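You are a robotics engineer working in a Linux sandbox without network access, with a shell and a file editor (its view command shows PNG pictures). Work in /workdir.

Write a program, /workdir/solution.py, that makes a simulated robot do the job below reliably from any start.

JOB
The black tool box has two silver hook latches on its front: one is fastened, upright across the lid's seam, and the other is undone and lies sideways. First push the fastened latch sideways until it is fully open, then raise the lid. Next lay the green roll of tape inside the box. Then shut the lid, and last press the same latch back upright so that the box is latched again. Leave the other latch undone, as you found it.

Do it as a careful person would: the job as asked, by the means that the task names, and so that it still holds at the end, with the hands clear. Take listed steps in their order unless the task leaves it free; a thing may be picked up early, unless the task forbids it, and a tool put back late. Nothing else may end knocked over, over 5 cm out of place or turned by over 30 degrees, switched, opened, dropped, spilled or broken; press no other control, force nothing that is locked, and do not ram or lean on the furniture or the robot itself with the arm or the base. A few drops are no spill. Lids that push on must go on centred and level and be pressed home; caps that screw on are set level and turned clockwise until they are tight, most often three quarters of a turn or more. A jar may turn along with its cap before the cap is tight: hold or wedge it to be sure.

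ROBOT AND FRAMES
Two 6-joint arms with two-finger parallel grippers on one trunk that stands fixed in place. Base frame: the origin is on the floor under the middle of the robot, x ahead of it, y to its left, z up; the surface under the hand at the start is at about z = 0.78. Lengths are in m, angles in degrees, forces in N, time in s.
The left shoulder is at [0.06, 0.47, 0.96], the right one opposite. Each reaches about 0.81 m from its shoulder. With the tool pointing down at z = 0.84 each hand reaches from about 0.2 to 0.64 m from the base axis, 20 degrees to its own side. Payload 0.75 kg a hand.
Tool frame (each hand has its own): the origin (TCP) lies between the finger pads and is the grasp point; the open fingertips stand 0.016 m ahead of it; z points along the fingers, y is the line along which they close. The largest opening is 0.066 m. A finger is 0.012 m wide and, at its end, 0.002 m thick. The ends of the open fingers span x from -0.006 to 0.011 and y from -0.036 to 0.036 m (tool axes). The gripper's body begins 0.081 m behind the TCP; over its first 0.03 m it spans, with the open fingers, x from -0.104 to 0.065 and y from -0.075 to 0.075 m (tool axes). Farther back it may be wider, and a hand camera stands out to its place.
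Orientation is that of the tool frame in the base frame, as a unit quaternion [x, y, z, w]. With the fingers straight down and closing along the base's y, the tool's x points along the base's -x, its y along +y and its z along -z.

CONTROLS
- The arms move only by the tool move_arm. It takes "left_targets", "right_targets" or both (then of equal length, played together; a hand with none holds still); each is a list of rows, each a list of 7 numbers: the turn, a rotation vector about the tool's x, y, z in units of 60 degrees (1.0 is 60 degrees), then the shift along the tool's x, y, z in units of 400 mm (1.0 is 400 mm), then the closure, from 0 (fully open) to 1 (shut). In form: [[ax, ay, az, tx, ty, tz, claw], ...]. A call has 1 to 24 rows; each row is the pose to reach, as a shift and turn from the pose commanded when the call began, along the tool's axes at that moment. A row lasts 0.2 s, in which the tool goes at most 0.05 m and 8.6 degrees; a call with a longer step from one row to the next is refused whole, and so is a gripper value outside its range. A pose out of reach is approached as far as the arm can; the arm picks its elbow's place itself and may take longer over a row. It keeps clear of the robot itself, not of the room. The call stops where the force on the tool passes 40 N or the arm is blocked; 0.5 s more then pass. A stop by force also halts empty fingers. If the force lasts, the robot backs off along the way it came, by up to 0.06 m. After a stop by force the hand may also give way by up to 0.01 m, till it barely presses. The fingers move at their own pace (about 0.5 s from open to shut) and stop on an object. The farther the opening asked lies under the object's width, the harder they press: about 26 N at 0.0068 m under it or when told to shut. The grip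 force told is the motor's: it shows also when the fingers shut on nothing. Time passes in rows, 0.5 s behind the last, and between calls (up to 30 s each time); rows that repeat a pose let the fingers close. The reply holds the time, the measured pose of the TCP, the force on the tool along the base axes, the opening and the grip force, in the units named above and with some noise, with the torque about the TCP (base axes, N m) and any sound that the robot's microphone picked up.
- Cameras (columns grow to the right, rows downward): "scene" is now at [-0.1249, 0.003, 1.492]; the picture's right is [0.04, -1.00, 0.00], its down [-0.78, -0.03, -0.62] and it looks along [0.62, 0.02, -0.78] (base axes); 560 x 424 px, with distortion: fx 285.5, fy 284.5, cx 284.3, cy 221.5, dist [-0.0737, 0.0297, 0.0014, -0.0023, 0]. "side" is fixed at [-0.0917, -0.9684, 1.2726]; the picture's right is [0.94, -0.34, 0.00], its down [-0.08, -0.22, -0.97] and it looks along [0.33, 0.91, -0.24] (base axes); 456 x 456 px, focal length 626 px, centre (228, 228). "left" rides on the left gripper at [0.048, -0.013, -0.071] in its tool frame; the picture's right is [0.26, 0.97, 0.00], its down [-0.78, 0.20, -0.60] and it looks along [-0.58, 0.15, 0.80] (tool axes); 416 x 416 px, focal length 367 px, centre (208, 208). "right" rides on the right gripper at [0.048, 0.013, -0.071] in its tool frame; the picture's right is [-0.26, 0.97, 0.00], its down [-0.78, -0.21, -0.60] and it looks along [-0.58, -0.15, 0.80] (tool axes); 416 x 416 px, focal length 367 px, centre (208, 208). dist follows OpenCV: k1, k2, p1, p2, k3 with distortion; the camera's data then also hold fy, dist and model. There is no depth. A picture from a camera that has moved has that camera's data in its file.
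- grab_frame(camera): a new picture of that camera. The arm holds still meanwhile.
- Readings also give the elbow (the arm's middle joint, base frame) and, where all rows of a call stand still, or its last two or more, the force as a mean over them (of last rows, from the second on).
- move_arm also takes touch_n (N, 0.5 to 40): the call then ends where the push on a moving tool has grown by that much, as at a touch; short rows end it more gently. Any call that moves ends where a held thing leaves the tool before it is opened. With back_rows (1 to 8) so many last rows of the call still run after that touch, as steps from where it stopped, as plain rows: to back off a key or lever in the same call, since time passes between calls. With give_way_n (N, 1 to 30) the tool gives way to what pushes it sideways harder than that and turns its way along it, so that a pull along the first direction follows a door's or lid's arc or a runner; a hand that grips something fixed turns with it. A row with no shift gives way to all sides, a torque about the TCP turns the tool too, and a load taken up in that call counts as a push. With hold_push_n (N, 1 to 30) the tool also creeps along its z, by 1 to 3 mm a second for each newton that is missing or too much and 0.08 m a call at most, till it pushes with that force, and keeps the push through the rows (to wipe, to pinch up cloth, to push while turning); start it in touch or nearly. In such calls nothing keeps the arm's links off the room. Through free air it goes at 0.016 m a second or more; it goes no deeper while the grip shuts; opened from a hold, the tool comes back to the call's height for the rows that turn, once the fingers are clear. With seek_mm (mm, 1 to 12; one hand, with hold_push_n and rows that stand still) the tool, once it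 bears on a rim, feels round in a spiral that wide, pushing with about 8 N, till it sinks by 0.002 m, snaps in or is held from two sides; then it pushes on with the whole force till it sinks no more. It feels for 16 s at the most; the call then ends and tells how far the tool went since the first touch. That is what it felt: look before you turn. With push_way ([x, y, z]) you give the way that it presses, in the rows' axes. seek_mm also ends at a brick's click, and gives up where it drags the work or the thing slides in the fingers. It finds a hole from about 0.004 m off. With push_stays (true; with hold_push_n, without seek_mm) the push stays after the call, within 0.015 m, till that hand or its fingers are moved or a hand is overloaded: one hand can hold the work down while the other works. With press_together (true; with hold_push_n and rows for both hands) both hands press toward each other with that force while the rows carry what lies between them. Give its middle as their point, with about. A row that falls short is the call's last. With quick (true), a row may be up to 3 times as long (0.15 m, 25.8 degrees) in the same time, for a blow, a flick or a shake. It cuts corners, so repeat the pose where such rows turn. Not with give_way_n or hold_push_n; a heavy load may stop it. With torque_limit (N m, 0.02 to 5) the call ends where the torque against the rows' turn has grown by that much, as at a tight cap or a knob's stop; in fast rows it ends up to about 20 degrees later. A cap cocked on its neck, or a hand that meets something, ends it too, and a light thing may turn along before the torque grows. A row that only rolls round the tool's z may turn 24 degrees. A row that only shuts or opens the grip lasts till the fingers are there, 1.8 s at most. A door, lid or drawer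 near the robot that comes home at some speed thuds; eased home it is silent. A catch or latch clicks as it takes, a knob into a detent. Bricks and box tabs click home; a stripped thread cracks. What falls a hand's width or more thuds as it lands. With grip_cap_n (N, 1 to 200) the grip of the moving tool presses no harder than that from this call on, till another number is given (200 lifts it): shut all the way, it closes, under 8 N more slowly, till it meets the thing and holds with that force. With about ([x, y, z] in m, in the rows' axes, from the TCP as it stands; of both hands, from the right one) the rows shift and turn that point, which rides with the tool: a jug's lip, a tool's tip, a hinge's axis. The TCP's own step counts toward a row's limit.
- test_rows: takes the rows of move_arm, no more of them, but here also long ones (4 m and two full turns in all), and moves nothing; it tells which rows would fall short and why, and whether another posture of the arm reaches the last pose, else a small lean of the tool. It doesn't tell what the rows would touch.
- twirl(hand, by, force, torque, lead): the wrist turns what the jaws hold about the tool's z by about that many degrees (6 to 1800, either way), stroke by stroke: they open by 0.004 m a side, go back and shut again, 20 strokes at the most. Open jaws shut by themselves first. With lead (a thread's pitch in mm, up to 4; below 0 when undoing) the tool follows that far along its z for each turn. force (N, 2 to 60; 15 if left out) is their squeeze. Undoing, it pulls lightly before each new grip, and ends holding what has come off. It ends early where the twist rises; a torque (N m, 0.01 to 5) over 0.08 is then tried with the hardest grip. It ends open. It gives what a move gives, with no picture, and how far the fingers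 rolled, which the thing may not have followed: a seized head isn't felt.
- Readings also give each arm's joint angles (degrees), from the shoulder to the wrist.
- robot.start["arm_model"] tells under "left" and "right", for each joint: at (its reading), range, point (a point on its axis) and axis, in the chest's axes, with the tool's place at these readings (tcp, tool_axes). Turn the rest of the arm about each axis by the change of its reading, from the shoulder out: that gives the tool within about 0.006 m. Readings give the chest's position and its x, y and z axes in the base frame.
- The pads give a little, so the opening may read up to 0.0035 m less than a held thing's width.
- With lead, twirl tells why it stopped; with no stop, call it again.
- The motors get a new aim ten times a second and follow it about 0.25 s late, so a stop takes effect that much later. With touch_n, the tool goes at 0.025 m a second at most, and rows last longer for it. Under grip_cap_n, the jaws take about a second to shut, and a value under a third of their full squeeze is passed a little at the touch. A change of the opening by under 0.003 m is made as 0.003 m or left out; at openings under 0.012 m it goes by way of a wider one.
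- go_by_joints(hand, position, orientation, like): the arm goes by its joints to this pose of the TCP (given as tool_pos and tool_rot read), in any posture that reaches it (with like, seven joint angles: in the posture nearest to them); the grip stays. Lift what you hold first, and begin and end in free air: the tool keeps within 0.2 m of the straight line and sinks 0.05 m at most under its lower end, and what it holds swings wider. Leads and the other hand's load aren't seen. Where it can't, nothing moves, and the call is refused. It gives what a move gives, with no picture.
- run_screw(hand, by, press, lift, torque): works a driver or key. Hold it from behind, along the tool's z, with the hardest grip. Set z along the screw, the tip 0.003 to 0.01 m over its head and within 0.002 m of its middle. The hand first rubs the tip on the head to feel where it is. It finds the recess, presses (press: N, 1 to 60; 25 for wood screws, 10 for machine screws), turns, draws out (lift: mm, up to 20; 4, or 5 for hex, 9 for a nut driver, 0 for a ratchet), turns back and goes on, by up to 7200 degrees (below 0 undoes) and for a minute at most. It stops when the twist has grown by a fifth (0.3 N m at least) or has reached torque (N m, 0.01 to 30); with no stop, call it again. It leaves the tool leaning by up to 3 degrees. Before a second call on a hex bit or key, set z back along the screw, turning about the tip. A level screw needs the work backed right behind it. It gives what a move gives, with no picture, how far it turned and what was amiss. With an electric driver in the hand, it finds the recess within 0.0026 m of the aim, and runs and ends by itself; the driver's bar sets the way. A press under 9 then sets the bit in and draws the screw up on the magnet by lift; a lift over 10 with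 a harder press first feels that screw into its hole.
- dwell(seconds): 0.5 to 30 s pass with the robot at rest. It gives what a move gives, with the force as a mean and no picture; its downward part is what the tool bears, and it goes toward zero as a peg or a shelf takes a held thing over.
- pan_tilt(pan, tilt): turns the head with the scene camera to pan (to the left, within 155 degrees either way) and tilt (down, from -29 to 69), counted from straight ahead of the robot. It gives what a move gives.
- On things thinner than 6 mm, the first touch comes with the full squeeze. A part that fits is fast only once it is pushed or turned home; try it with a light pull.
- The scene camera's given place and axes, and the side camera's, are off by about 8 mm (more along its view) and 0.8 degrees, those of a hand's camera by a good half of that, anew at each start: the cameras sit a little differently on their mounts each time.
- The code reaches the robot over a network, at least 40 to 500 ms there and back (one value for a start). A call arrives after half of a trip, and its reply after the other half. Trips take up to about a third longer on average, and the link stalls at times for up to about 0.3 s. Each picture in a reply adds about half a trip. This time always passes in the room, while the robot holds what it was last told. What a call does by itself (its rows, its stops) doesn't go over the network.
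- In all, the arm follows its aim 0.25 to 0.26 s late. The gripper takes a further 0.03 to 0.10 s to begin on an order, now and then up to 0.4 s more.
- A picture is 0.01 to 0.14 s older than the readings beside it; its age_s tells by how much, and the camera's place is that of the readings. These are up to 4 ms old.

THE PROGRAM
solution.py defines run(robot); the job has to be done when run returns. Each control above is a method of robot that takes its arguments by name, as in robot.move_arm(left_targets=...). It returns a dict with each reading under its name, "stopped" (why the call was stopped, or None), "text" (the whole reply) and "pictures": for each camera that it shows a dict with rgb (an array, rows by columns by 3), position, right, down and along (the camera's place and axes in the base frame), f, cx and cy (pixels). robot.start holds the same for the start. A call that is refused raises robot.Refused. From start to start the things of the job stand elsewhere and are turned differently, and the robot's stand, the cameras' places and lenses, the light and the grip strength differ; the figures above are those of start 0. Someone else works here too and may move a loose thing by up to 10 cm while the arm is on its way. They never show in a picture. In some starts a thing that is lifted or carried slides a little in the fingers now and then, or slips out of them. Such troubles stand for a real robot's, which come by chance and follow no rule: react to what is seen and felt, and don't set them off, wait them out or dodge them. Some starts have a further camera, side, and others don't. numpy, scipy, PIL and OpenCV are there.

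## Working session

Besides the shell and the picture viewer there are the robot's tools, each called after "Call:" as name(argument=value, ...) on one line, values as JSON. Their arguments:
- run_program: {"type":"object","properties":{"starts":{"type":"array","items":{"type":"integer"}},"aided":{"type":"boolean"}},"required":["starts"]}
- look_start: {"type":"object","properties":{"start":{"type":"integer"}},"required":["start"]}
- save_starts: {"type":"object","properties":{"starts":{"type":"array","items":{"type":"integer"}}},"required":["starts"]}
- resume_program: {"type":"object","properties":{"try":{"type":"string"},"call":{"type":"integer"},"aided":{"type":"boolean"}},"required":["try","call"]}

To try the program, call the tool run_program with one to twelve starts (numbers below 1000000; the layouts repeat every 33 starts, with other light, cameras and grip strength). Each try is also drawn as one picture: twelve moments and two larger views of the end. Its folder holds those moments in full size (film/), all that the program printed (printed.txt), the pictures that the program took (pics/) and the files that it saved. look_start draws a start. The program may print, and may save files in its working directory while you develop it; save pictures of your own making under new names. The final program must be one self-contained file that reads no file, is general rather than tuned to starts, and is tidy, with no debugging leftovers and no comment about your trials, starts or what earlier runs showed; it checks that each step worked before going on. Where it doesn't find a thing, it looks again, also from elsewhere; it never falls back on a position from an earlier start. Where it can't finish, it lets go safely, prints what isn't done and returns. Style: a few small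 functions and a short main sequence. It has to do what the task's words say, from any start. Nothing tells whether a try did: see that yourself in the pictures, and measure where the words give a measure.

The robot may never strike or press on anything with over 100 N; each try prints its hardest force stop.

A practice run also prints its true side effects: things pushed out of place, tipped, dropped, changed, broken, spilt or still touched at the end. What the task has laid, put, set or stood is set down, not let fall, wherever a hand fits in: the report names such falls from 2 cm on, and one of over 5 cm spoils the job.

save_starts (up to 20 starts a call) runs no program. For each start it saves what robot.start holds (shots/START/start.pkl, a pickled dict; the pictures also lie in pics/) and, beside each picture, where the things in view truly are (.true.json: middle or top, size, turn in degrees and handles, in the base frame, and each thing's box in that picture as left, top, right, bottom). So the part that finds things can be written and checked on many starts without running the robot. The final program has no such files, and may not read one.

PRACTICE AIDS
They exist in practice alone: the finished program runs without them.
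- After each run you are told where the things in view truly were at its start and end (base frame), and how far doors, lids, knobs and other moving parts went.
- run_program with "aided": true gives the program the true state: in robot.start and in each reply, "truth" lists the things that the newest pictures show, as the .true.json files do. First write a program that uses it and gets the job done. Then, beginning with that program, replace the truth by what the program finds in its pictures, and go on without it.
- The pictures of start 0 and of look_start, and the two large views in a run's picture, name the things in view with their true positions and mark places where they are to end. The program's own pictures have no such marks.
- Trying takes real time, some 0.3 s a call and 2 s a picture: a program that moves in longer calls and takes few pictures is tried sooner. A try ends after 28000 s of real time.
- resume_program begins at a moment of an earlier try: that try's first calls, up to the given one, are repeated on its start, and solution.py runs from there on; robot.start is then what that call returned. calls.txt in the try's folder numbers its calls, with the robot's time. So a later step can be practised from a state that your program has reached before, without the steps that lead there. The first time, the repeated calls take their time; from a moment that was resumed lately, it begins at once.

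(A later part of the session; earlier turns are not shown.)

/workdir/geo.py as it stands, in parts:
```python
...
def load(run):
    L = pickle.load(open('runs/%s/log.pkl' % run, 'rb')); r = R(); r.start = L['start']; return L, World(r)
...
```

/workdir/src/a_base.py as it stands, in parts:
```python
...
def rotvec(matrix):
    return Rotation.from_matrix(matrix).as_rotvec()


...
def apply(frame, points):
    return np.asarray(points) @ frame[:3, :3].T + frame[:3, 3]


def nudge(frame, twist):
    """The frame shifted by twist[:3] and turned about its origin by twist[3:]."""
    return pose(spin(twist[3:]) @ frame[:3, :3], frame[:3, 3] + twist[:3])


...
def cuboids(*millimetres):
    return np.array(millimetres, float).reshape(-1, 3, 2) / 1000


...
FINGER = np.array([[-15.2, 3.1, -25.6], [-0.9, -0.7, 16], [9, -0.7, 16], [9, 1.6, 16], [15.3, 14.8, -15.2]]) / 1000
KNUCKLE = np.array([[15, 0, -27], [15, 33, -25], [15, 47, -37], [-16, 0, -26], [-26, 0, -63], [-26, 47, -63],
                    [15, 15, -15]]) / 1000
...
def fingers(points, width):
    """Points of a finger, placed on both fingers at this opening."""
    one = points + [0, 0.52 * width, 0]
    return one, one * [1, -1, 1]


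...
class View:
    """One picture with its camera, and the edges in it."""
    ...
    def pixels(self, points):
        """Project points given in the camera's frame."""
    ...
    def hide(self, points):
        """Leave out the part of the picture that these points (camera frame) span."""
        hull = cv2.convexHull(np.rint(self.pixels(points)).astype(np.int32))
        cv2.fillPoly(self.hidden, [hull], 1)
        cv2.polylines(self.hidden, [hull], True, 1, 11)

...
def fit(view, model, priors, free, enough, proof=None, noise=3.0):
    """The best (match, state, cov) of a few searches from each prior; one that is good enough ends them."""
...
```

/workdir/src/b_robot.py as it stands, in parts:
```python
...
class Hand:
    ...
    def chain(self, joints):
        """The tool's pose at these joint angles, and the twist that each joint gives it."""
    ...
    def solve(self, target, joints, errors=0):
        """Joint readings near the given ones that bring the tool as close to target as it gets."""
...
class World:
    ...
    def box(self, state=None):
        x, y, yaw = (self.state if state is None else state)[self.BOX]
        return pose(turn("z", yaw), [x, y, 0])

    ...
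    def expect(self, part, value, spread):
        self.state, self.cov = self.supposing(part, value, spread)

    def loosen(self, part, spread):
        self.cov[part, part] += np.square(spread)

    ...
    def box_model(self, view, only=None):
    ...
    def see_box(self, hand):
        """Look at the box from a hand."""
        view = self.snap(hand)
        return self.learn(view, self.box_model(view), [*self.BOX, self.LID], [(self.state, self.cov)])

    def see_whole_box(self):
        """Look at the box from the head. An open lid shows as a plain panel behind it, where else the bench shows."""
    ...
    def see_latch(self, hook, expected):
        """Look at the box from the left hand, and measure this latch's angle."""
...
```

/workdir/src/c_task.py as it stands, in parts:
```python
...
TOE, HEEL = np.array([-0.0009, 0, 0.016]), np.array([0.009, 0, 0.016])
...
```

```bash
cd /workdir; cat > pv.py <<'EOF'
from geo import *
rows=[]
for run in sys.argv[1:]:
    L, w = load(run); ims=[]
    es=[e for e in L['log'] if e['camera']=='left']
    for e in (es[-4], es[-1]):
        v = View(e['picture']); k = 1.5; hd=e['hands']['left']; h=w.left; h.mount=hd['mount']
        im = cv2.resize((255 * (v.rgb[..., ::-1] / 255.) ** .55).astype(np.uint8), None, fx=k, fy=k, interpolation=cv2.INTER_CUBIC)
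        for o in fingers(FINGER, hd['width']):
            p = (v.pixels(apply(inv(hd['mount']), o)) + .5) * k
            cv2.polylines(im, [np.rint(p).astype(np.int32)], False, (0, 255, 0), 1)
        joints = h.solve(v.frame @ inv(h.nominal_mount), hd['joints'])
        v.camera = lambda s: h.chain(joints + s[w.ERRORS['left']])[0] @ h.mount
        for (u,vv) in w.box_model(v)(e['after'],0)(e['after'])[:,0]: cv2.circle(im,(int((u+.5)*k),int((vv+.5)*k)),1,(0,0,255),-1)
        ims.append(im)
    rows.append(np.hstack(ims))
cv2.imwrite('v/a.png', np.vstack(rows))
EOF
python3 pv.py 022_start23 022_start27; for s in 23 21 29 27 100; do grep TIP runs/022_start$s/printed.txt; tail -22 runs/022_start$s/notes.txt | cut -c1-230 | grep -E "look|move" | head -11; done
```

```text
TIP OFF WALL ['7.1', '7.4', '7.3', '6.8'] mount [ -3.5   1.9 -14.2] f 366.6 366.6
move 16 run left err [-1.  -0.5  0.9] F [-3.3 16.6  1.1] w 66.0 lead [-0.1  0.6 -0.4  0.1 -0.6  0.1] T h 0.0 l -0.0 b [0.39, 0.1] -90.0 t [0.363, -0.25, 0.789] 0
  look 17 run left match 0.73  shift [ 1.7  0.2 -0.2] [-1.4] [397.2 101.5   0.7] [0. 0.] 5.5s T h 0.0 l -0.0 b [0.39, 0.1] -90.0 t [0.363, -0.25, 0.789] 0
move 18 run left err [-1.4 -1.8  1.2] F [-4.   9.3  3.4] w 66.0 lead [-0.3  0.6 -0.1 -0.4 -0.6 -0.1] T h 0.0 l -0.0 b [0.39, 0.1] -90.0 t [0.363, -0.25, 0.789] 0
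  look 19 run left match 0.77  shift [-0.5 -0.   0. ] [-1.4] [396.9 102.5   0.7] [0. 0.] 3.6s T h 0.0 l -0.0 b [0.39, 0.1] -90.0 t [0.363, -0.25, 0.789] 0
move 20 run left err [-12.1  -4.3  -2.4] F [-8.3 -1.9  6.4] w 65.8 lead [-1.4  0.6  0.3 -0.8 -0.4 -0.6] T h 0.0 l -0.0 b [0.39, 0.1] -90.0 t [0.363, -0.25, 0.789] 0
  look 21 run left match 0.79  shift [-0.7  0.2  0.2] [-1.4] [397.5 102.1   0.7] [0. 0.] 1.1s T h 0.0 l -0.0 b [0.39, 0.1] -90.0 t [0.363, -0.25, 0.789] 0
move 22 run left err [-19.5  -8.4  -3.2] F [-16.2  14.8   0.9] w 65.6 lead [-2.2  0.5 -0.6 -0.9 -0.  -1.1] T h 0.0 l -0.0 b [0.39, 0.1] -90.0 t [0.363, -0.25, 0.789] 0
  look 23 run left match 0.76  shift [-0.3  0.  -0. ] [-1.4] [397.8 101.8   0.8] [0. 0.] 6.0s T h 0.0 l -0.0 b [0.39, 0.1] -90.0 t [0.363, -0.25, 0.789] 0
move 24 run left err [-24.9  -9.5  -4.4] F [-18.8  15.5  -0.7] w 65.6 lead [-2.8  0.4 -0.5 -1.4  0.2 -1.2] T h 0.0 l -0.0 b [0.391, 0.1] -90.0 t [0.363, -0.25, 0.789] 0
  look 25 run left match 0.79  shift [-0.3 -0.  -0.2] [-1.4] [397.7 101.8   0.8] [0. 0.] 0.9s T h 0.0 l -0.0 b [0.391, 0.1] -90.0 t [0.363, -0.25, 0.789] 0
move 26 at_work left err [-4.2  1.4 -8.7] F [  2.8 -13.1  -4.8] w 66.0 lead [ 0.  -1.8  0.2  0.3 -0.3 -0.2] T h 0.0 l -0.0 b [0.391, 0.1] -90.0 t [0.363, -0.25, 0.789] 0
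TIP OFF WALL ['8.4', '6.7', '5.1', '6.4'] mount [  1.3   4.3 -13.8] f 366.6 366.6
move 16 run left err [ 0.2  0.4 -3.9] F [ -2.2 -15.3  -3.5] w 65.9 lead [-0.4 -1.8  0.1  0.7 -0.5 -0.8] T h 0.0 l -0.0 b [0.327, 0.156] -92.0 t [0.455, -0.256, 0.789] 0
move 17 run left err [ 0.2 -0.2  0.7] F [ -0.2  -1.3 -10. ] w 65.9 lead [-0.3 -1.9 -0.3  0.6 -0.3 -0.6] T h 0.0 l -0.0 b [0.327, 0.156] -92.0 t [0.455, -0.256, 0.789] 0
  look 18 run left match 0.76  shift [-0.8  0.2 -0.6] [-0.6] [330.  163.   -1.6] [0. 0.] 8.7s T h 0.0 l -0.0 b [0.327, 0.156] -92.0 t [0.455, -0.256, 0.789] 0
move 19 run left err [-1.8 -0.5  0.7] F [ -3.9 -14.   -3.8] w 65.9 lead [-0.6 -1.5  0.1  0.5 -0.3 -1.1] T h 0.0 l -0.0 b [0.327, 0.156] -92.0 t [0.455, -0.256, 0.789] 0
  look 20 run left match 0.75  shift [-2.   0.9  0. ] [-0.6] [331.  161.8  -1.5] [0. 0.] 7.9s T h 0.0 l -0.0 b [0.327, 0.156] -92.0 t [0.455, -0.256, 0.789] 0
move 21 run left err [-13.3  -4.2   1.9] F [-13.   14.    1.4] w 65.6 lead [-1.9  0.5 -0.4 -0.2 -0.3 -1.8] T h 0.0 l -0.0 b [0.327, 0.156] -92.0 t [0.455, -0.256, 0.789] 0
  look 22 run left match 0.90  shift [ 1.7  0.1 -0.1] [-0.6] [330.  161.5  -1.6] [0. 0.] 1.0s T h 0.0 l -0.0 b [0.327, 0.156] -92.0 t [0.455, -0.256, 0.789] 0
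move 23 run left err [-12.2  -2.8   1.5] F [-12.1  14.5  -0.4] w 65.6 lead [-1.8  0.4 -0.4 -0.7 -0.3 -1.6] T h 0.0 l -0.0 b [0.335, 0.154] -93.0 t [0.455, -0.256, 0.789] 0
  look 24 run left match 0.83  shift [-4.8  0.6 -0.2] [-0.6] [332.4 160.2  -1.7] [0. 0.] 1.7s T h 0.0 l -0.0 b [0.335, 0.154] -93.0 t [0.455, -0.256, 0.789] 0
move 25 run left err [-15.   -5.    1.3] F [-16.2  12.9   0.3] w 65.6 lead [-2.   0.5 -0.5 -1.  -0.1 -1.4] T h 0.0 l -0.0 b [0.345, 0.151] -94.0 t [0.455, -0.256, 0.789] 0
  look 26 run left match 0.78  shift [-10.1   1.2   0.2] [-0.6] [336.3 158.7  -1.4] [0. 0.] 0.8s T h 0.0 l -0.0 b [0.345, 0.151] -94.0 t [0.455, -0.256, 0.789] 0
TIP OFF WALL ['4.3', '3.2', '3.7', '2.9'] mount [  1.1   1.1 -14.1] f 366.6 366.6
move 20 run left err [-0.2 -1.2 -1.1] F [-0.5 -3.   4.6] w 65.9 lead [-0.2  0.2  0.2  0.9 -0.5 -0.7] T h 0.0 l -0.0 b [0.346, 0.106] -94.0 t [0.499, -0.183, 0.789] 0
move 21 run left err [ 1.   1.3 -1.4] F [ 0.2  1.2 -8.3] w 65.9 lead [-0.1 -1.6 -0.6  0.7 -0.1 -0.2] T h 0.0 l -0.0 b [0.346, 0.106] -94.0 t [0.499, -0.183, 0.789] 0
  look 22 run left match 0.79  shift [-1.5 -0.1 -0.1] [-1.] [354.4 100.6  -3.7] [0. 0.] 1.8s T h 0.0 l -0.0 b [0.346, 0.106] -94.0 t [0.499, -0.183, 0.789] 0
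move 23 run left err [ 0.3 -1.1  1.4] F [-1.4 15.2  0.4] w 65.9 lead [-0.2  0.3 -0.5  0.4 -0.4 -0.5] T h 0.0 l -0.0 b [0.346, 0.106] -94.0 t [0.499, -0.183, 0.789] 0
  look 24 run left match 0.74  shift [ 0.1 -0.4 -0.2] [-1.] [355.  101.1  -3.7] [0. 0.] 8.2s T h 0.0 l -0.0 b [0.346, 0.106] -94.0 t [0.499, -0.183, 0.789] 0
move 25 run left err [-8.1 -3.1 -0.8] F [-7.5 10.9 -0.2] w 65.9 lead [-1.   0.2 -0.4  0.1 -0.4 -1. ] T h 0.0 l -0.0 b [0.346, 0.106] -94.0 t [0.499, -0.183, 0.789] 0
  look 26 run left match 0.79  shift [-0.3  0.   0.1] [-1.] [355.5 100.7  -3.8] [0. 0.] 0.8s T h 0.0 l -0.0 b [0.346, 0.106] -94.0 t [0.499, -0.183, 0.789] 0
move 27 run left err [-16.   -5.8  -1.1] F [-12.1  13.8   0.8] w 65.8 lead [-2.   0.2 -0.5 -0.4 -0.3 -1.6] T h 0.0 l -0.0 b [0.346, 0.106] -94.0 t [0.499, -0.183, 0.789] 0
  look 28 run left match 0.75  shift [-0.3 -0.3 -0.4] [-1.] [356.2 100.6  -4. ] [0. 0.] 9.9s T h 0.0 l -0.0 b [0.346, 0.106] -94.0 t [0.499, -0.183, 0.789] 0
move 29 run left err [-18.   -7.4  -1.9] F [-13.3   3.4   2.4] w 65.8 lead [-2.1  0.2 -0.3 -0.8 -0.  -1.7] T h 0.0 l -0.0 b [0.351, 0.105] -94.0 t [0.499, -0.183, 0.789] 0
  look 30 run left match 0.74  shift [-3.6 -0.4 -0.2] [-1.] [358.  100.1  -4.1] [0. 0.] 6.9s T h 0.0 l -0.0 b [0.351, 0.105] -94.0 t [0.499, -0.183, 0.789] 0
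TIP OFF WALL ['4.0', '-0.2', '-0.1', '-0.6'] mount [3.8 2.7 8. ] f 366.6 366.6
move 16 run left err [-0.4 -1.  -0.7] F [-2.4 -3.4  4.4] w 66.0 lead [-0.3  0.3  0.1  0.6 -0.3 -0.8] T h 0.0 l -0.0 b [0.36, 0.129] -92.0 t [0.254, -0.239, 0.789] 0
  look 17 run left match 0.77  shift [-0.1 -0.5 -0.2] [-1.1] [360.  129.5  -1.7] [0. 0.] 7.8s T h 0.0 l -0.0 b [0.36, 0.129] -92.0 t [0.254, -0.239, 0.789] 0
move 18 run left err [ 1.3 -0.3  0.1] F [-1.6 11.8 -0.8] w 66.0 lead [-0.2  0.2 -0.5  0.6 -0.3 -0.5] T h 0.0 l -0.0 b [0.36, 0.129] -92.0 t [0.254, -0.239, 0.789] 0
  look 19 run left match 0.78  shift [-0.1 -0.2  0.2] [-1.1] [360.6 129.5  -2. ] [0. 0.] 1.4s T h 0.0 l -0.0 b [0.36, 0.129] -92.0 t [0.254, -0.239, 0.789] 0
move 20 run left err [-4.9 -2.  -0. ] F [ -3.9 -13.6  -2.1] w 65.8 lead [-0.9 -1.4  0.3  0.1 -0.4 -0.5] T h 0.0 l -0.0 b [0.36, 0.129] -92.0 t [0.254, -0.239, 0.789] 0
  look 21 run left match 0.76  shift [-0.1 -0.2 -0. ] [-1.1] [360.8 129.7  -2.1] [0. 0.] 6.2s T h 0.0 l -0.0 b [0.36, 0.129] -92.0 t [0.254, -0.239, 0.789] 0
move 22 run left err [-11.9  -2.6  -0.4] F [-10.7  -6.2  -3.8] w 65.5 lead [-1.7 -1.2 -0.  -0.3 -0.5 -1.2] T h 0.0 l -0.0 b [0.36, 0.129] -92.0 t [0.254, -0.239, 0.789] 0
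  look 23 run left match 0.76  shift [-0.2 -0.2 -0.2] [-1.1] [360.9 130.   -2.2] [0. 0.] 9.4s T h 0.0 l -0.0 b [0.36, 0.129] -92.0 t [0.254, -0.239, 0.789] 0
move 24 run left err [-12.6  -5.3  -0.6] F [-12.2  11.7   1.2] w 65.5 lead [-1.6  0.5 -0.5 -1.   0.  -0.8] T h 0.0 l -0.0 b [0.367, 0.127] -92.0 t [0.254, -0.239, 0.789] 0
  look 25 run left match 0.81  shift [-5.1 -0.   0.2] [-1.1] [362.3 130.2  -2.2] [0. 0.] 0.9s T h 0.0 l -0.0 b [0.367, 0.127] -92.0 t [0.254, -0.239, 0.789] 0
move 26 at_work left err [-4.3 -1.7 -8. ] F [ 1.5  1.1 -8.9] w 66.0 lead [ 0.  -1.5 -0.6  0.5  0.  -0. ] T h 0.0 l -0.0 b [0.367, 0.127] -92.0 t [0.254, -0.239, 0.789] 0
TIP OFF WALL ['4.2', '0.7', '0.7', '1.4'] mount [-1.2 -3.3  1.8] f 366.6 366.6
move 18 run left err [1.6 0.8 1.8] F [-2.2 15.  -0.1] w 66.0 lead [-0.1  0.5 -0.6  0.3 -0.1 -0.4] T h 0.0 l -0.0 b [0.39, 0.1] -90.0 t [0.293, -0.311, 0.789] 0
move 19 run left err [-1.  -0.6  0.7] F [-0.8 16.7 -0.2] w 66.0 lead [ 0.1  0.6 -0.5  0.3 -0.2  0. ] T h 0.0 l -0.0 b [0.39, 0.1] -90.0 t [0.293, -0.311, 0.789] 0
  look 20 run left match 0.79  shift [-1.6  0.1  0.1] [-0.8] [383.3 106.3   0.8] [0. 0.] 1.8s T h 0.0 l -0.0 b [0.39, 0.1] -90.0 t [0.293, -0.311, 0.789] 0
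move 21 run left err [0.3 1.1 0.2] F [-4.3 16.6  1.8] w 66.0 lead [-0.3  0.5 -0.6  0.5 -0.6 -0.7] T h 0.0 l -0.0 b [0.39, 0.1] -90.0 t [0.293, -0.311, 0.789] 0
  look 22 run left match 0.83  shift [0.7 0.2 0. ] [-0.8] [383.2 106.3   0.8] [0. 0.] 1.8s T h 0.0 l -0.0 b [0.39, 0.1] -90.0 t [0.293, -0.311, 0.789] 0
move 23 run left err [-5.3 -2.  -1.3] F [-7.  11.5  1.9] w 66.0 lead [-0.8  0.5 -0.5  0.2 -0.1 -0.9] T h 0.0 l -0.0 b [0.39, 0.1] -90.0 t [0.293, -0.311, 0.789] 0
  look 24 run left match 0.84  shift [-0.2 -0.4  0.2] [-0.8] [383.6 106.7   0.6] [0. 0.] 0.8s T h 0.0 l -0.0 b [0.39, 0.1] -90.0 t [0.293, -0.311, 0.789] 0
move 25 run left err [-12.8  -3.6  -2.6] F [ -5.4 -18.3  -0.8] w 65.8 lead [-1.6 -1.4  0.4 -0.8 -0.4 -0.9] T h 0.0 l -0.0 b [0.39, 0.1] -90.0 t [0.293, -0.311, 0.789] 0
  look 26 run left match 0.82  shift [ 0.1  0.  -0.3] [-0.8] [383.6 106.7   0.6] [0. 0.] 1.4s T h 0.0 l -0.0 b [0.39, 0.1] -90.0 t [0.293, -0.311, 0.789] 0
move 27 run left err [-18.7  -6.4  -2.2] F [-13.2  -0.4  -5.6] w 65.6 lead [-2.2 -1.2 -0.7 -1.1  0.  -1.3] T h 0.0 l -0.0 b [0.39, 0.1] -90.0 t [0.293, -0.311, 0.789] 0
  look 28 run left match 0.81  shift [-0.7 -0.   0.3] [-0.8] [383.8 106.6   0.6] [0. 0.] 2.2s T h 0.0 l -0.0 b [0.39, 0.1] -90.0 t [0.293, -0.311, 0.789] 0
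```

View /workdir/v/a.png

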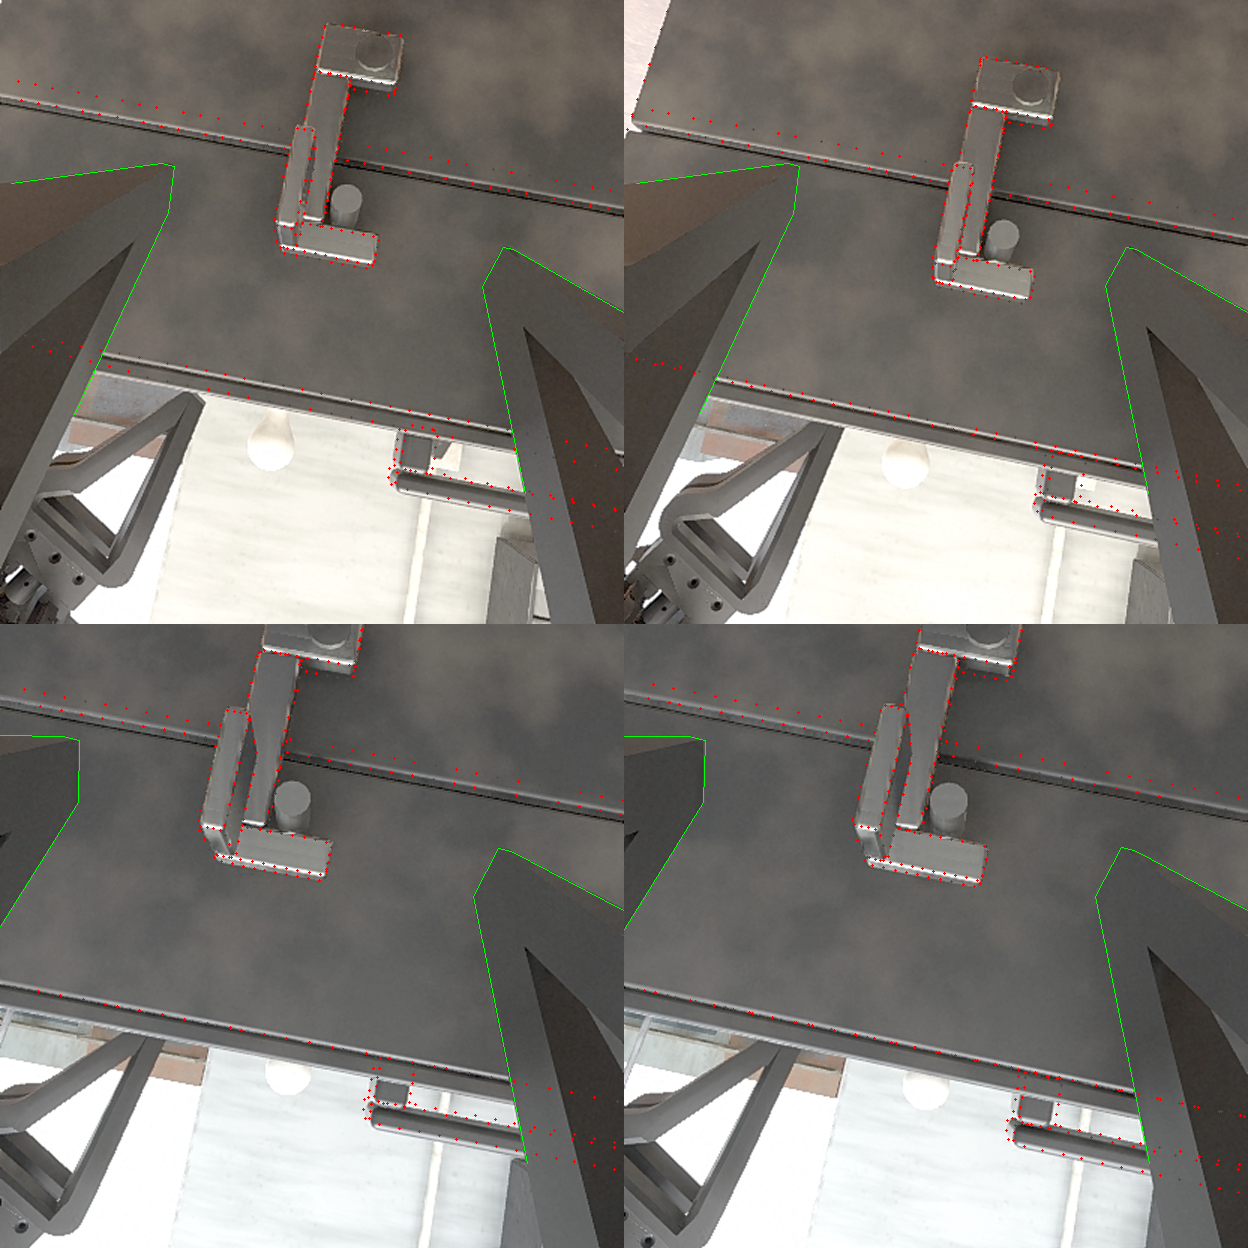

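```bash
cd /workdir; cat > replay.py <<'EOF'
from geo import *
import geo, os
from multiprocessing import Pool
MODE=sys.argv[1]
def go(run):
    L, w = load(run); out=[]; ms=[]
    class Rb:
        def grab_frame(s, camera): return {'pictures': {camera: s.e['picture']}}
    w.robot = rb = Rb()
    first=True
    for e in L['log']:
        rb.e = e
        for k,h in w.hands.items():
            for a,b in e['hands'][k].items(): setattr(h,a,b)
        if e['camera']=='scene':
            w.loosen(w.BOX,[0.04,0.04,6]); w.see_whole_box()
            if 'f' in MODE: w.expect(w.LID,0,0.01)
        elif e['camera']=='right': w.see_box('right')
        else:
            if len(out)>=3: w.loosen(w.BOX,[0.002,0.003,0.6])
            try: w.see_latch(0,0)
            except Failed: ms.append('rej')
            out.append(-104-1000*apply(inv(w.box())@w.left.frame, TOE+[0,0.0335,0])[0])
    return '%s %s lid %.1f box %s true %s mount %s %s'%(run, np.array(out[3:]), w.state[3], w.state[:2]*1000, e['truth']['tool box']['centre'][:2], (inv(w.left.nominal_mount)@w.left.mount)[:3,3]*1000, ms)
if 'r' in MODE:
    LID=np.concatenate([cuboids((-104,104,-200,200,904,956),(-104,104,-200,200,956,959.5)), LID[1:]])
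with Pool(5) as p: print('\n'.join(p.map(go,['022_start%d'%k for k in (23,21,29,27,100)])))
EOF
nproc; export OMP_NUM_THREADS=1 OPENBLAS_NUM_THREADS=1; for m in x f fr; do echo $m; python3 replay.py $m; done
```

```text
2
x
022_start23 [7.1 7.4 7.3 6.8] lid -1.4 box [397.7 101.8] true [0.391, 0.1] mount [ -3.5   1.9 -14.2] []
022_start21 [8.4 6.7 5.1 6.4] lid -0.6 box [336.3 158.7] true [0.345, 0.151] mount [  1.3   4.3 -13.8] []
022_start29 [4.3 3.2 3.7 2.9] lid -1.0 box [358.  100.1] true [0.351, 0.105] mount [  1.1   1.1 -14.1] []
022_start27 [ 4.  -0.2 -0.1 -0.6] lid -1.1 box [362.3 130.2] true [0.367, 0.127] mount [3.8 2.7 8. ] []
022_start100 [4.2 0.7 0.7 1.4] lid -0.8 box [383.8 106.6] true [0.39, 0.1] mount [-1.2 -3.3  1.8] []
f
022_start23 [9.6 9.4 9.1 8.9] lid -0.0 box [395.1 101.6] true [0.391, 0.1] mount [ -3.5   1.9 -14.2] []
022_start21 [4.7 4.2 3.4 3.4] lid 0.0 box [335.8 159. ] true [0.345, 0.151] mount [  1.3   4.3 -13.8] []
022_start29 [3.8 2.7 3.1 2.6] lid -0.0 box [355.4  99.3] true [0.351, 0.105] mount [  1.1   1.1 -14.1] []
022_start27 [4.8 0.4 0.6 0. ] lid -0.0 box [362.3 128.9] true [0.367, 0.127] mount [3.8 2.7 8. ] []
022_start100 [4.  0.4 0.5 1.1] lid 0.0 box [383.9 106.2] true [0.39, 0.1] mount [-1.2 -3.3  1.8] []
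fr
022_start23 [9.6 9.4 9.1 8.9] lid -0.0 box [395.1 101.6] true [0.391, 0.1] mount [ -3.5   1.9 -14.2] []
022_start21 [4.7 4.2 3.4 3.4] lid 0.0 box [335.8 159. ] true [0.345, 0.151] mount [  1.3   4.3 -13.8] []
022_start29 [3.8 2.7 3.1 2.6] lid -0.0 box [355.4  99.3] true [0.351, 0.105] mount [  1.1   1.1 -14.1] []
022_start27 [4.8 0.4 0.6 0. ] lid -0.0 box [362.3 128.9] true [0.367, 0.127] mount [3.8 2.7 8. ] []
022_start100 [4.  0.4 0.5 1.1] lid 0.0 box [383.9 106.2] true [0.39, 0.1] mount [-1.2 -3.3  1.8] []
```

```bash
cd /workdir; cat > free.py <<'EOF'
from geo import *
import geo
geo.LID=np.concatenate([cuboids((-104,104,-200,200,904,956),(-104,104,-200,200,956,959.5)), LID[1:]])
ims=[]
for run in ['022_start%d'%k for k in (23,21,29,27,100)]:
    L, w = load(run); h=w.left; out=[]
    es=[e for e in L['log'] if e['camera']=='left']
    for e in es[-3:]:
        v = View(e['picture']); hd = e['hands']['left']; h.mount = hd['mount']
        joints = h.solve(v.frame @ inv(h.nominal_mount), hd['joints']); st = e['after'].copy(); st[3]=0; st[4]=0
        cam0 = h.chain(joints + st[w.ERRORS['left']])[0] @ h.mount
        for o in (*fingers(FINGER, hd['width']), *fingers(KNUCKLE, hd['width'])): v.hide(apply(inv(h.mount), o))
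        v.camera = lambda s: cam0 @ nudge(np.eye(4), s[26:32])
        r=[]
        for only in ([4], None):
            model = w.box_model(v, only)
            mean = np.r_[st, np.zeros(6)]; cov = np.diag(np.r_[np.ones(26)*1e-12, [0.01**2]*3, [0.05**2]*3])
            m, s, c = fit(v, model, [(mean,cov)], [*range(26,32)], 0.99, noise=1.0)
            tip=apply(inv(w.box(s)) @ v.camera(s) @ inv(h.mount), TOE+[0,0.0335,0])*1000
            r+= [-104-tip[0], m*100]
        out.append(r)
    k=2
    im = cv2.resize((255 * (v.rgb[..., ::-1] / 255.) ** .55).astype(np.uint8), None, fx=k, fy=k, interpolation=cv2.INTER_CUBIC)
    for (u,vv) in model(s,0)(s)[:,0]: cv2.circle(im,(int((u+.5)*k),int((vv+.5)*k)),1,(0,0,255),-1)
    ims.append(im)
    print(run, np.array(out).ravel(), np.degrees(s[29:32]), s[26:29]*1000)
cv2.imwrite('v/a.png', np.hstack(ims[:2]))
EOF
export OMP_NUM_THREADS=1 OPENBLAS_NUM_THREADS=1; python3 free.py
```

```text
022_start23 [ 0.3 94.4  0.6 95.   0.8 96.4  0.7 94.2 -1.3 93.7  0.5 95.6] [0.2 0.7 0.1] [-1.5  1.  -1.4]
022_start21 [ 0.5 91.2 -1.2 88.9 -0.2 89.8 -1.2 90.6 -1.3 87.4  0.5 91.1] [-1.8  1.4 -0. ] [-2.9 -4.2  2.1]
022_start29 [ 1.5 92.8  0.8 90.   0.9 90.1  0.7 90.4  2.1 94.   0.8 90.4] [ 0.7  0.4 -0.9] [0.  1.8 0.4]
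022_start27 [ 1.1 96.5 -0.2 91.8  0.7 92.9 -0.3 92.   1.4 95.3  0.7 89.5] [-0.4 -0.1  0. ] [ 0.3 -0.4 -1.2]
022_start100 [ 0.4 96.3  0.9 92.   0.1 92.2  0.8 90.1  0.4 92.5  0.8 90.2] [-1.  -0.2 -0. ] [ 0.6 -2.2  0.4]
```

View /workdir/v/a.png

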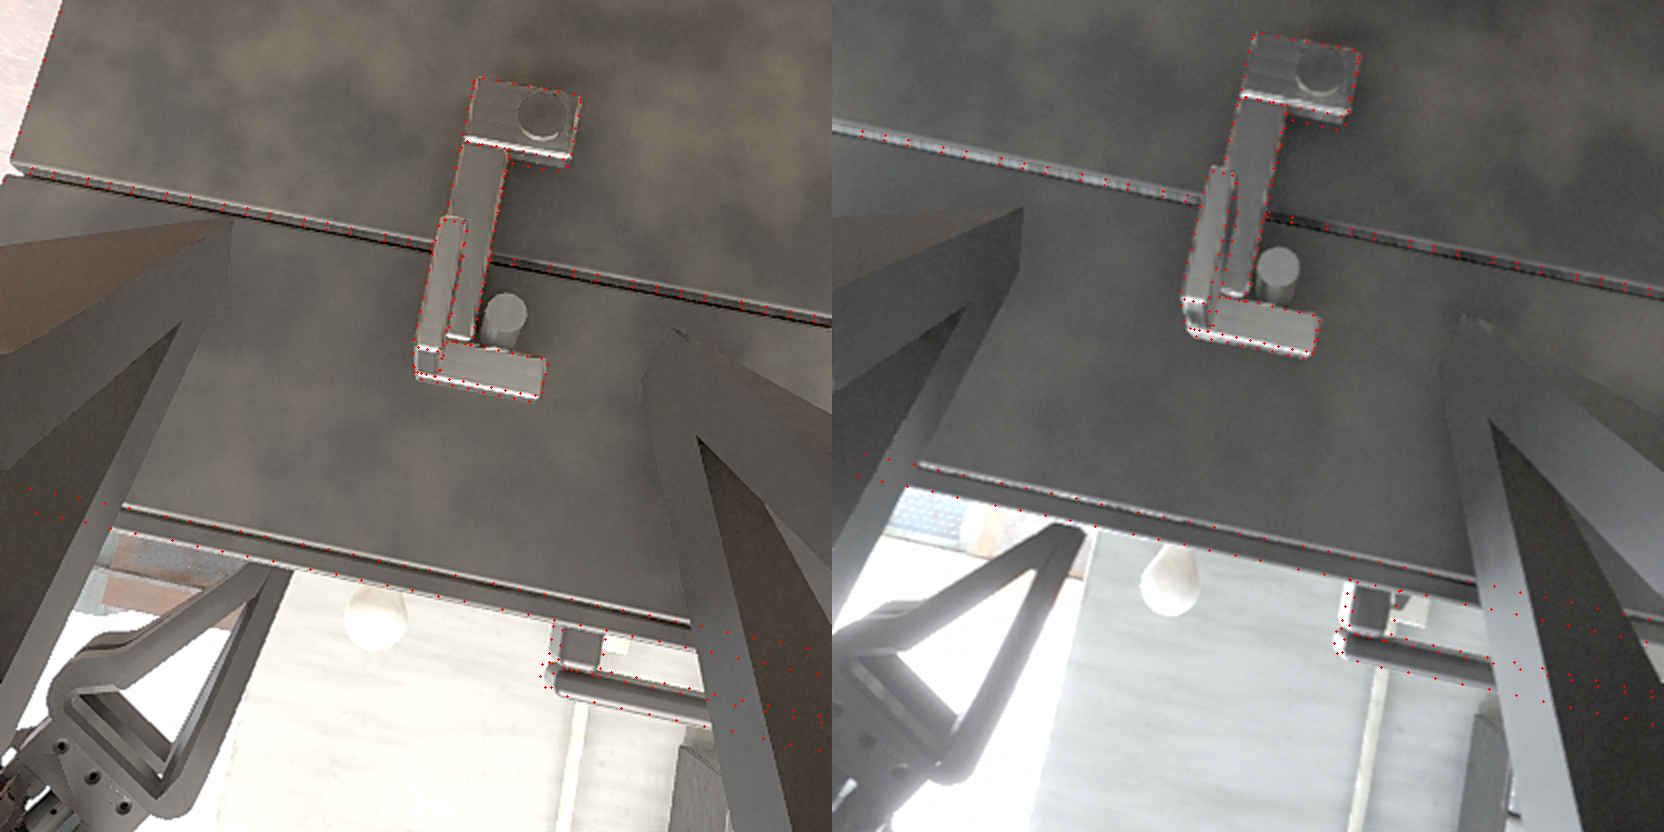

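```bash
cd /workdir; sed -i 's/^    LID=np.concatenate/    geo.LID=np.concatenate/' replay.py; export OMP_NUM_THREADS=1 OPENBLAS_NUM_THREADS=1; for m in r fr; do echo $m; python3 replay.py $m; done; cat matches.py; cat latchstat.sh
```

```text
r
022_start23 [5.5 5.4 5.1 4.4] lid -0.8 box [394.1 104.2] true [0.391, 0.1] mount [ -3.5   1.9 -14.2] ['rej']
022_start21 [ 3.1  1.6 -0.   1.7] lid -0.4 box [338.7 158.8] true [0.345, 0.151] mount [  1.3   4.3 -13.8] []
022_start29 [ 1.2  0.1 -0.6 -1.1] lid -0.5 box [355.4 101.6] true [0.351, 0.105] mount [  1.1   1.1 -14.1] []
022_start27 [ 1.6 -2.5 -2.4 -2.6] lid -0.4 box [364.2 130.9] true [0.367, 0.127] mount [3.8 2.7 8. ] []
022_start100 [ 3.1 -0.5 -0.6 -1.3] lid -0.1 box [383.8 108.1] true [0.39, 0.1] mount [-1.2 -3.3  1.8] []
fr
022_start23 [8.7 9.  8.8 8.5] lid -0.0 box [395.1 103.2] true [0.391, 0.1] mount [ -3.5   1.9 -14.2] []
022_start21 [4.5 4.4 2.9 3. ] lid 0.0 box [335.4 159.8] true [0.345, 0.151] mount [  1.3   4.3 -13.8] []
022_start29 [3.7 2.6 2.9 2.7] lid -0.0 box [356.8 100. ] true [0.351, 0.105] mount [  1.1   1.1 -14.1] []
022_start27 [ 4.6  0.3 -1.  -1.3] lid -0.0 box [363.8 129.8] true [0.367, 0.127] mount [3.8 2.7 8. ] []
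022_start100 [3.7 0.1 0.1 0.7] lid 0.0 box [384.2 108.2] true [0.39, 0.1] mount [-1.2 -3.3  1.8] []
from geo import *
import collections
C = collections.defaultdict(list)
for d in sorted(sum([glob.glob('runs/%s_*' % a) for a in sys.argv[1:]], [])):
    if d.endswith('017_start6'): continue
    L, w = load(d[5:])
    for e in L['log']:
        if 'match' not in e: continue
        wd = e['hands']['left']['width']; lid = e['state'][3]; key = e['where'] + ' ' + e['camera']
        if e['where'] == 'swing_lid': key += ' approach %d' % (105 * (lid > 50)) if wd > 0.05 else ' mid %3d %s' % (round(lid / 13.1) * 13.1, '')
        elif e['where'] == 'survey': key += ' %d' % (105 * (e['after'][3] > 50))
        elif 'latch' in e['where']: key += ' %d' % (round(e['after'][4] / 45) * 45)
        C[key].append((float(e['match']), d[5:], e['n']))
for k in sorted(C):
    v = sorted(C[k]); print(k.ljust(30), len(v), 'med %.2f' % v[len(v) // 2][0], ' '.join('%.2f(%s:%d)' % (a, b.replace('_start', '/')[1:], c) for a, b, c in v[:6]))
#!/bin/sh
for r in runs/$1_*; do echo -n "${r#runs/$1_} "; grep -E "^     latch|CHECKPOINT [36]|latch.*REJECTED" $r/notes.txt | awk '$1=="latch"{printf "%s(%s) ", $2, $3} $1=="look"{printf "REJ%s ", $2} $1=="CHECKPOINT"&&$2==3{printf "\n      | "}'; echo; done
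```

```bash
cd /workdir; cat > mt.py <<'EOF'
from geo import *
for run in ['022_start%d'%k for k in (23,21,29,27,100)]+['021_start%d'%k for k in range(101,110)]:
    L, w = load(run)
    for side in ('left','right'):
        h=w.hands[side]; out=[]
        for e in [e for e in L['log'] if e['camera']==side][:8:3]:
            v=View(e['picture']); tool_=h.chain(e['hands'][side]['joints'])[0]
            d=inv(h.nominal_mount)@inv(tool_)@v.frame
            out.append(np.r_[d[:3,3]*1000, np.degrees(rotvec(d[:3,:3]))])
        m=inv(h.nominal_mount)@e['hands'][side]['mount']
        print(run, side, *out, 'cal', np.r_[m[:3,3]*1000, np.degrees(rotvec(m[:3,:3]))])
EOF
python3 mt.py
```

```text
022_start23 left [ 0.   0.2  8.3 -0.1  0.   0. ] [ 0.1 -0.   8.2 -0.1 -0.1  0. ] [ 0.1  0.3  8.  -0.2  0.1  0. ] cal [ -3.5   1.9 -14.2   0.1  -0.4  -0.1]
022_start23 right [-0.4 -0.5 -0.2 -0.1  0.1 -0.1] cal [ -3.8   1.1 -11.   -0.1  -0.2  -0.2]
022_start21 left [ 0.2 -0.3  4.  -0.1 -0.   0. ] [ 0.1  0.1  4.1  0.  -0.   0. ] [ 0.  -0.1  4.5 -0.2  0.   0.1] cal [  1.3   4.3 -13.8   0.3   0.    0.2]
022_start21 right [ 0.3  0.3  0.5 -0.2  0.1 -0.1] cal [ 2.7  5.3 -1.3 -0.4 -0.1  0.4]
022_start29 left [ 0.2  0.1  2.   0.   0.2 -0. ] [0.4 0.2 1.8 0.  0.  0. ] [ 0.1  0.1  2.  -0.   0.1  0.1] cal [  1.1   1.1 -14.1   0.3  -0.3  -0.3]
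022_start29 right [-0.3 -1.5 -0.   0.   0.1 -0.1] cal [  3.2   5.6 -10.9  -0.    0.    0.4]
022_start27 left [ 0.3  0.1 -0.2 -0.  -0.1 -0.1] [ 0.3 -0.1 -0.6  0.  -0.1 -0.1] [ 0.4  0.1 -0.4 -0.1 -0.1 -0.1] cal [ 3.8  2.7  8.  -0.2  0.2 -0.2]
022_start27 right [-0.7 -0.2  0.   0.  -0.  -0. ] cal [ 4.9 -1.5  0.8  0.2  0.3  0.7]
022_start100 left [ 0.   0.1 -0.2  0.1 -0.   0. ] [-0.1  0.1 -0.4  0.1  0.  -0.1] [ 0.2  0.1  0.1  0.  -0.  -0.1] cal [-1.2 -3.3  1.8  0.2 -0.4  0.2]
022_start100 right [ 0.2 -0.3 -0.3  0.1  0.1  0. ] cal [ 1.3  0.8 -6.  -0.  -0.2  0.4]
021_start101 left [-0.  -0.2 -0.1  0.1 -0.   0. ] [ 0.3  0.2 -0.8 -0.  -0.1  0.1] [-0.2 -0.  -0.5 -0.  -0.1  0. ] cal [-2.5 -3.4  5.7  0.1  0.   0.1]
021_start101 right [ 0.1  0.   0.4 -0.1 -0.1  0. ] [-0.5 -0.3  0.  -0.  -0.2  0. ] [-0.3 -0.1  0.5 -0.  -0.   0.2] cal [-2.1  2.6 -0.1 -0.2 -0.   0.6]
021_start102 left [-0.   0.1 -0.1  0.   0.   0.1] [-0.1  0.1 -0.1  0.  -0.   0.1] [ 0.2 -0.2 -0.3 -0.  -0.1  0.1] cal [-0.2 -0.6 -0.7 -0.1 -0.  -0.3]
021_start102 right [ 0.8 -0.   0.5 -0.1  0.  -0. ] [-0.  -0.6 -0.6  0.  -0.1  0. ] [-0.2 -0.1  0.1  0.  -0.   0.1] cal [-0.4 -0.7 -2.3  0.1 -0.2 -0.1]
021_start103 left [ 0.2 -1.1  0.2 -0.  -0.  -0.1] [ 0.1 -1.3 -0.4 -0.1 -0.  -0.2] [-0.1 -1.5 -0.3 -0.1  0.  -0.1] cal [ 1.6  5.8 -1.8 -0.2  0.2 -0.3]
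021_start103 right [ 0.1 -0.3 -0.2 -0.  -0.1 -0.1] [ 0.1 -0.8 -0.4  0.  -0.  -0.1] [ 0.3 -0.4 -0.   0.1 -0.1 -0.1] cal [ 0.5  3.2  2.2 -0.3  0.1  0.3]
021_start104 left [ 0.1  0.1 -0.1  0.  -0.   0.1] [ 0.3  0.1 -0.6  0.1 -0.1  0.1] [ 0.1  0.1 -0.5  0.1  0.   0.1] cal [ 0.8  1.4  4.6 -0.2  0.2  0. ]
021_start104 right [-0.1 -0.1  0.6 -0.1  0.1  0. ] [-0.1 -0.2  0.1 -0.  -0.   0.1] [ 0.1  0.   0.5 -0.1  0.   0. ] cal [ 1.1  3.1 -1.4 -0.3 -0.1 -0.1]
021_start105 left [ 0.1 -0.1 -0.1 -0.  -0.1 -0. ] [ 0.3  0.4 -0.3  0.  -0.  -0. ] [ 0.3 -0.2 -0.4  0.   0.   0. ] cal [ 2.6  2.7 -5.1 -0.4  0.  -0.3]
021_start105 right [-0.6 -0.3  0.4  0.2  0.3 -0.1] [-0.8 -0.8 -0.7 -0.   0.   0. ] [-0.5 -0.7  0.  -0.1  0.1 -0. ] cal [ 3.1 -2.  -2.8  0.1  0.2  0.2]
021_start106 left [ 0.4 -0.1 -0.2 -0.1 -0.2 -0. ] [ 0.  -0.1 -0.3 -0.1 -0.1 -0.2] [ 0.1 -0.1 -0.5 -0.1 -0.1 -0.1] cal [-1.3 -3.1  1.4  0.2 -0.  -0.3]
021_start106 right [ 0.5 -0.2  0.1  0.1 -0.2 -0.2] [-0.1 -0.4  0.   0.1 -0.  -0.1] [ 0.3 -0.3  0.3  0.   0.  -0.1] cal [ 2.2  5.2 -4.3 -0.2  0.3 -0.3]
021_start107 left [ 0.2  0.  -0.2  0.  -0.1  0. ] [ 0.1 -0.2 -0.4 -0.  -0.   0.1] [ 0.2 -0.1 -0.7  0.  -0.   0. ] cal [-1.3 -0.3  3.4 -0.1  0.1 -0.1]
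021_start107 right [-0.5  0.4  0.7 -0.1  0.2 -0.1] [-0.2 -0.4 -0.1 -0.1 -0.1 -0.1] [ 0.2  0.2  0.6 -0.1  0.  -0. ] cal [ -5.2   1.1 -10.8   0.3  -0.2  -0.1]
021_start108 left [-0.   0.1 -0.3 -0.   0.1 -0. ] [-0.2  0.2 -0.7 -0.1  0.1 -0. ] [ 0.2  0.2 -0.8  0.   0.  -0.1] cal [-0.9  1.4  0.1 -0.2 -0.2  0.4]
021_start108 right [-0.3  0.3  0.1 -0.  -0.  -0. ] [-0.6  0.   0.4  0.   0.  -0.1] [-0.5  0.2  0.3  0.1  0.1 -0.1] cal [-1.5  1.7  0.4 -0.  -0.   0.1]
021_start109 left [-0.1  0.1 -0.3  0.   0.   0. ] [-0.1  0.1 -0.6  0.1  0.   0. ] [ 0.   0.  -0.4  0.   0.1  0.1] cal [-0.4 -1.4  7.1  0.1  0.4  0.4]
021_start109 right [-0.1  0.1  0.1 -0.   0.   0. ] [-0.3 -0.6  0.1 -0.1 -0.   0.1] [ 0.2 -0.3  0.3 -0.1  0.   0.1] cal [-1.6 -1.4 -1.9  0.1 -0.2 -0. ]
```

```bash
cd /workdir; ./latchstat.sh 021; cat > free2.py <<'EOF'
from geo import *
import geo
L0=LID.copy()
V={'none':L0[:1],'956':cuboids((-104,104,-200,200,904,956),(-104,104,-200,200,956,959.5)),
 '955.5/956.5':cuboids((-104,104,-200,200,904,955.5),(-104,104,-200,200,956.5,959.5)),
 '955/956':cuboids((-104,104,-200,200,904,955),(-104,104,-200,200,956,959.5)),
 '956/957':cuboids((-104,104,-200,200,904,956),(-104,104,-200,200,957,960)),
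 '955/956/960':cuboids((-104,104,-200,200,904,955),(-104,104,-200,200,956,960))}
D=[]
for run in ['021_start%d'%k for k in (23,30,100,101,102,103,104,105)]:
    L, w = load(run)
    es=[e for e in L['log'] if e['camera']=='left' and 'latch' in e['where'] and e.get('match',0)>.65]
    D+=[(w,e) for e in es[::5]]
for name,l in V.items():
    geo.LID=np.concatenate([l,L0[1:]]); out=[]
    for w,e in D:
        h=w.left;v = View(e['picture']); hd = e['hands']['left']; h.mount = hd['mount']
        joints = h.solve(v.frame @ inv(h.nominal_mount), hd['joints']); st = e['after'].copy(); st[3]=0; st[4]=e['truth']['right tool box hook']['now']
        cam0 = h.chain(joints + st[w.ERRORS['left']])[0] @ h.mount
        for o in (*fingers(FINGER, hd['width']), *fingers(KNUCKLE, hd['width'])): v.hide(apply(inv(h.mount), o))
        v.camera = lambda s: cam0 @ nudge(np.eye(4), s[26:32]); model = w.box_model(v)
        mean = np.r_[st, np.zeros(6)]; cov = np.diag(np.r_[np.ones(26)*1e-12, [0.004**2]*3, [0.02**2]*3])
        m, s, c = fit(v, model, [(mean,cov)], [*range(26,32)], 0.8, noise=2.0); out.append(m)
    print(name, len(out), np.round(np.percentile(out,[0,10,50,90]),2).tolist(), flush=True)
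EOF
export OMP_NUM_THREADS=1 OPENBLAS_NUM_THREADS=1; timeout 560 python3 free2.py
```

```text
start100 0.0(0.0) 0.0(0.0) 0.3(0.0) 0.2(0.0) 28.7(28.3) 53.2(52.5) 77.1(76.3) 90.0(90.0) 90.0(90.0) 
      | 90.0(90.0) 90.0(90.0) 90.0(90.0) 66.2(66.4) 34.2(33.9) 5.1(5.3) 0.4(-0.0) 0.4(0.0) 
start101 1.3(0.0) 0.3(0.0) 0.1(0.0) 0.5(0.0) 26.8(26.5) 51.6(51.3) 76.0(75.7) 90.0(90.0) 90.0(90.0) 
      | 90.0(90.0) 90.0(90.0) 90.0(90.0) 73.8(73.8) 39.9(40.0) 8.8(8.8) 0.0(-0.0) 0.4(0.0) 
start102 2.1(0.0) 1.0(0.0) 0.2(0.0) 0.0(0.0) 28.8(28.5) 54.6(54.3) 80.1(78.9) 90.0(90.0) 86.3(90.0) 90.0(90.0) 
      | 90.0(90.0) 90.0(90.0) 90.0(90.0) 70.6(70.4) 46.7(45.8) 15.8(15.2) 0.5(-0.0) 0.0(0.0) 
start103 0.4(0.0) 1.5(0.0) 0.3(0.0) 0.6(0.0) 27.7(28.2) 54.9(54.6) 80.1(79.2) 90.0(90.0) 90.0(90.0) 
      | 90.0(90.0) 90.0(90.0) 90.0(90.0) 74.9(74.9) 48.4(48.5) 13.0(12.9) 0.0(-0.0) 0.0(0.0) 
start104 0.8(0.0) 0.0(0.0) 0.0(0.0) 0.0(0.0) 29.6(28.7) 52.6(51.5) 76.7(75.1) 90.0(90.0) 89.1(90.0) 
      | 90.0(90.0) 90.0(90.0) 90.0(90.0) 64.6(64.4) 32.9(32.4) 2.9(2.9) 0.0(-0.0) 0.3(0.0) 
start105 0.4(0.0) 1.5(0.0) 0.7(0.0) 0.9(0.0) 27.2(27.5) 55.6(55.7) 80.6(80.5) 89.6(90.0) 90.0(90.0) 
      | 90.0(90.0) 90.0(90.0) 90.0(90.0) 76.8(76.9) 43.6(43.6) 9.4(9.2) 0.2(-0.0) 0.3(0.0) 
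start106 0.8(0.0) 1.2(0.0) 0.9(0.0) 0.7(0.0) 28.5(27.7) 56.7(56.2) 82.6(79.5) 89.3(85.4) 90.0(88.1) 
      | 88.3(88.2) 88.8(88.2) 88.6(88.2) 68.8(68.9) 38.8(38.2) 8.9(8.8) 0.4(-0.0) 0.4(0.0) 
start107 0.7(0.0) 0.2(0.0) 0.0(0.0) 0.2(0.0) 28.3(28.2) 55.0(54.3) 78.8(78.2) 90.0(90.0) 90.0(90.0) 
      | 90.0(90.0) 90.0(90.0) 90.0(90.0) 62.1(62.0) 32.6(32.3) 4.3(3.9) 0.3(-0.0) 0.2(0.0) 
start108 0.1(0.0) 0.2(0.0) 0.0(0.0) 0.0(0.0) 25.5(26.1) 52.2(53.0) 79.3(78.7) 90.0(90.0) 90.0(90.0) 
      | 90.0(90.0) 90.0(90.0) 90.0(90.0) 67.6(68.4) 38.8(39.4) 8.6(8.8) 0.3(-0.0) 0.4(0.0) 
start109 0.4(0.0) 0.3(0.0) 0.0(0.0) 0.5(0.0) 27.8(27.6) 56.2(56.6) 82.7(82.3) 90.0(89.9) 88.8(90.0) 
      | 90.0(90.0) 90.0(90.0) 90.0(90.0) 74.7(74.8) 44.0(43.8) 8.2(7.7) 0.4(-0.0) 0.5(0.0) 
start23 0.3(0.0) 0.2(0.0) 0.4(0.0) 0.4(0.0) 25.7(25.6) 52.4(50.7) 56.5(54.1) 56.8(54.3) REJ37 90.0(89.9) 
      | 90.0(90.0) 90.0(90.0) 90.0(89.9) 58.4(58.3) 28.6(28.7) 4.8(4.0) 0.6(-0.0) 0.4(0.0) 
start30 0.4(0.0) 0.5(0.0) 0.4(0.0) 0.3(0.0) 25.5(24.9) 52.3(52.7) REJ32 83.6(80.5) 81.8(80.5) 79.2(80.5) 90.0(90.0) 90.0(90.0) 
      | 89.2(90.0) 90.0(90.0) 90.0(90.0) 79.1(79.3) 46.2(45.5) 13.0(12.6) 0.9(-0.0) 0.5(0.0) 
none 32 [0.72, 0.79, 0.9, 0.95]
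956 32 [0.72, 0.79, 0.89, 0.95]
955.5/956.5 32 [0.72, 0.79, 0.91, 0.95]
955/956 32 [0.72, 0.78, 0.89, 0.96]
956/957 32 [0.72, 0.79, 0.9, 0.94]
955/956/960 32 [0.72, 0.79, 0.85, 0.94]
```

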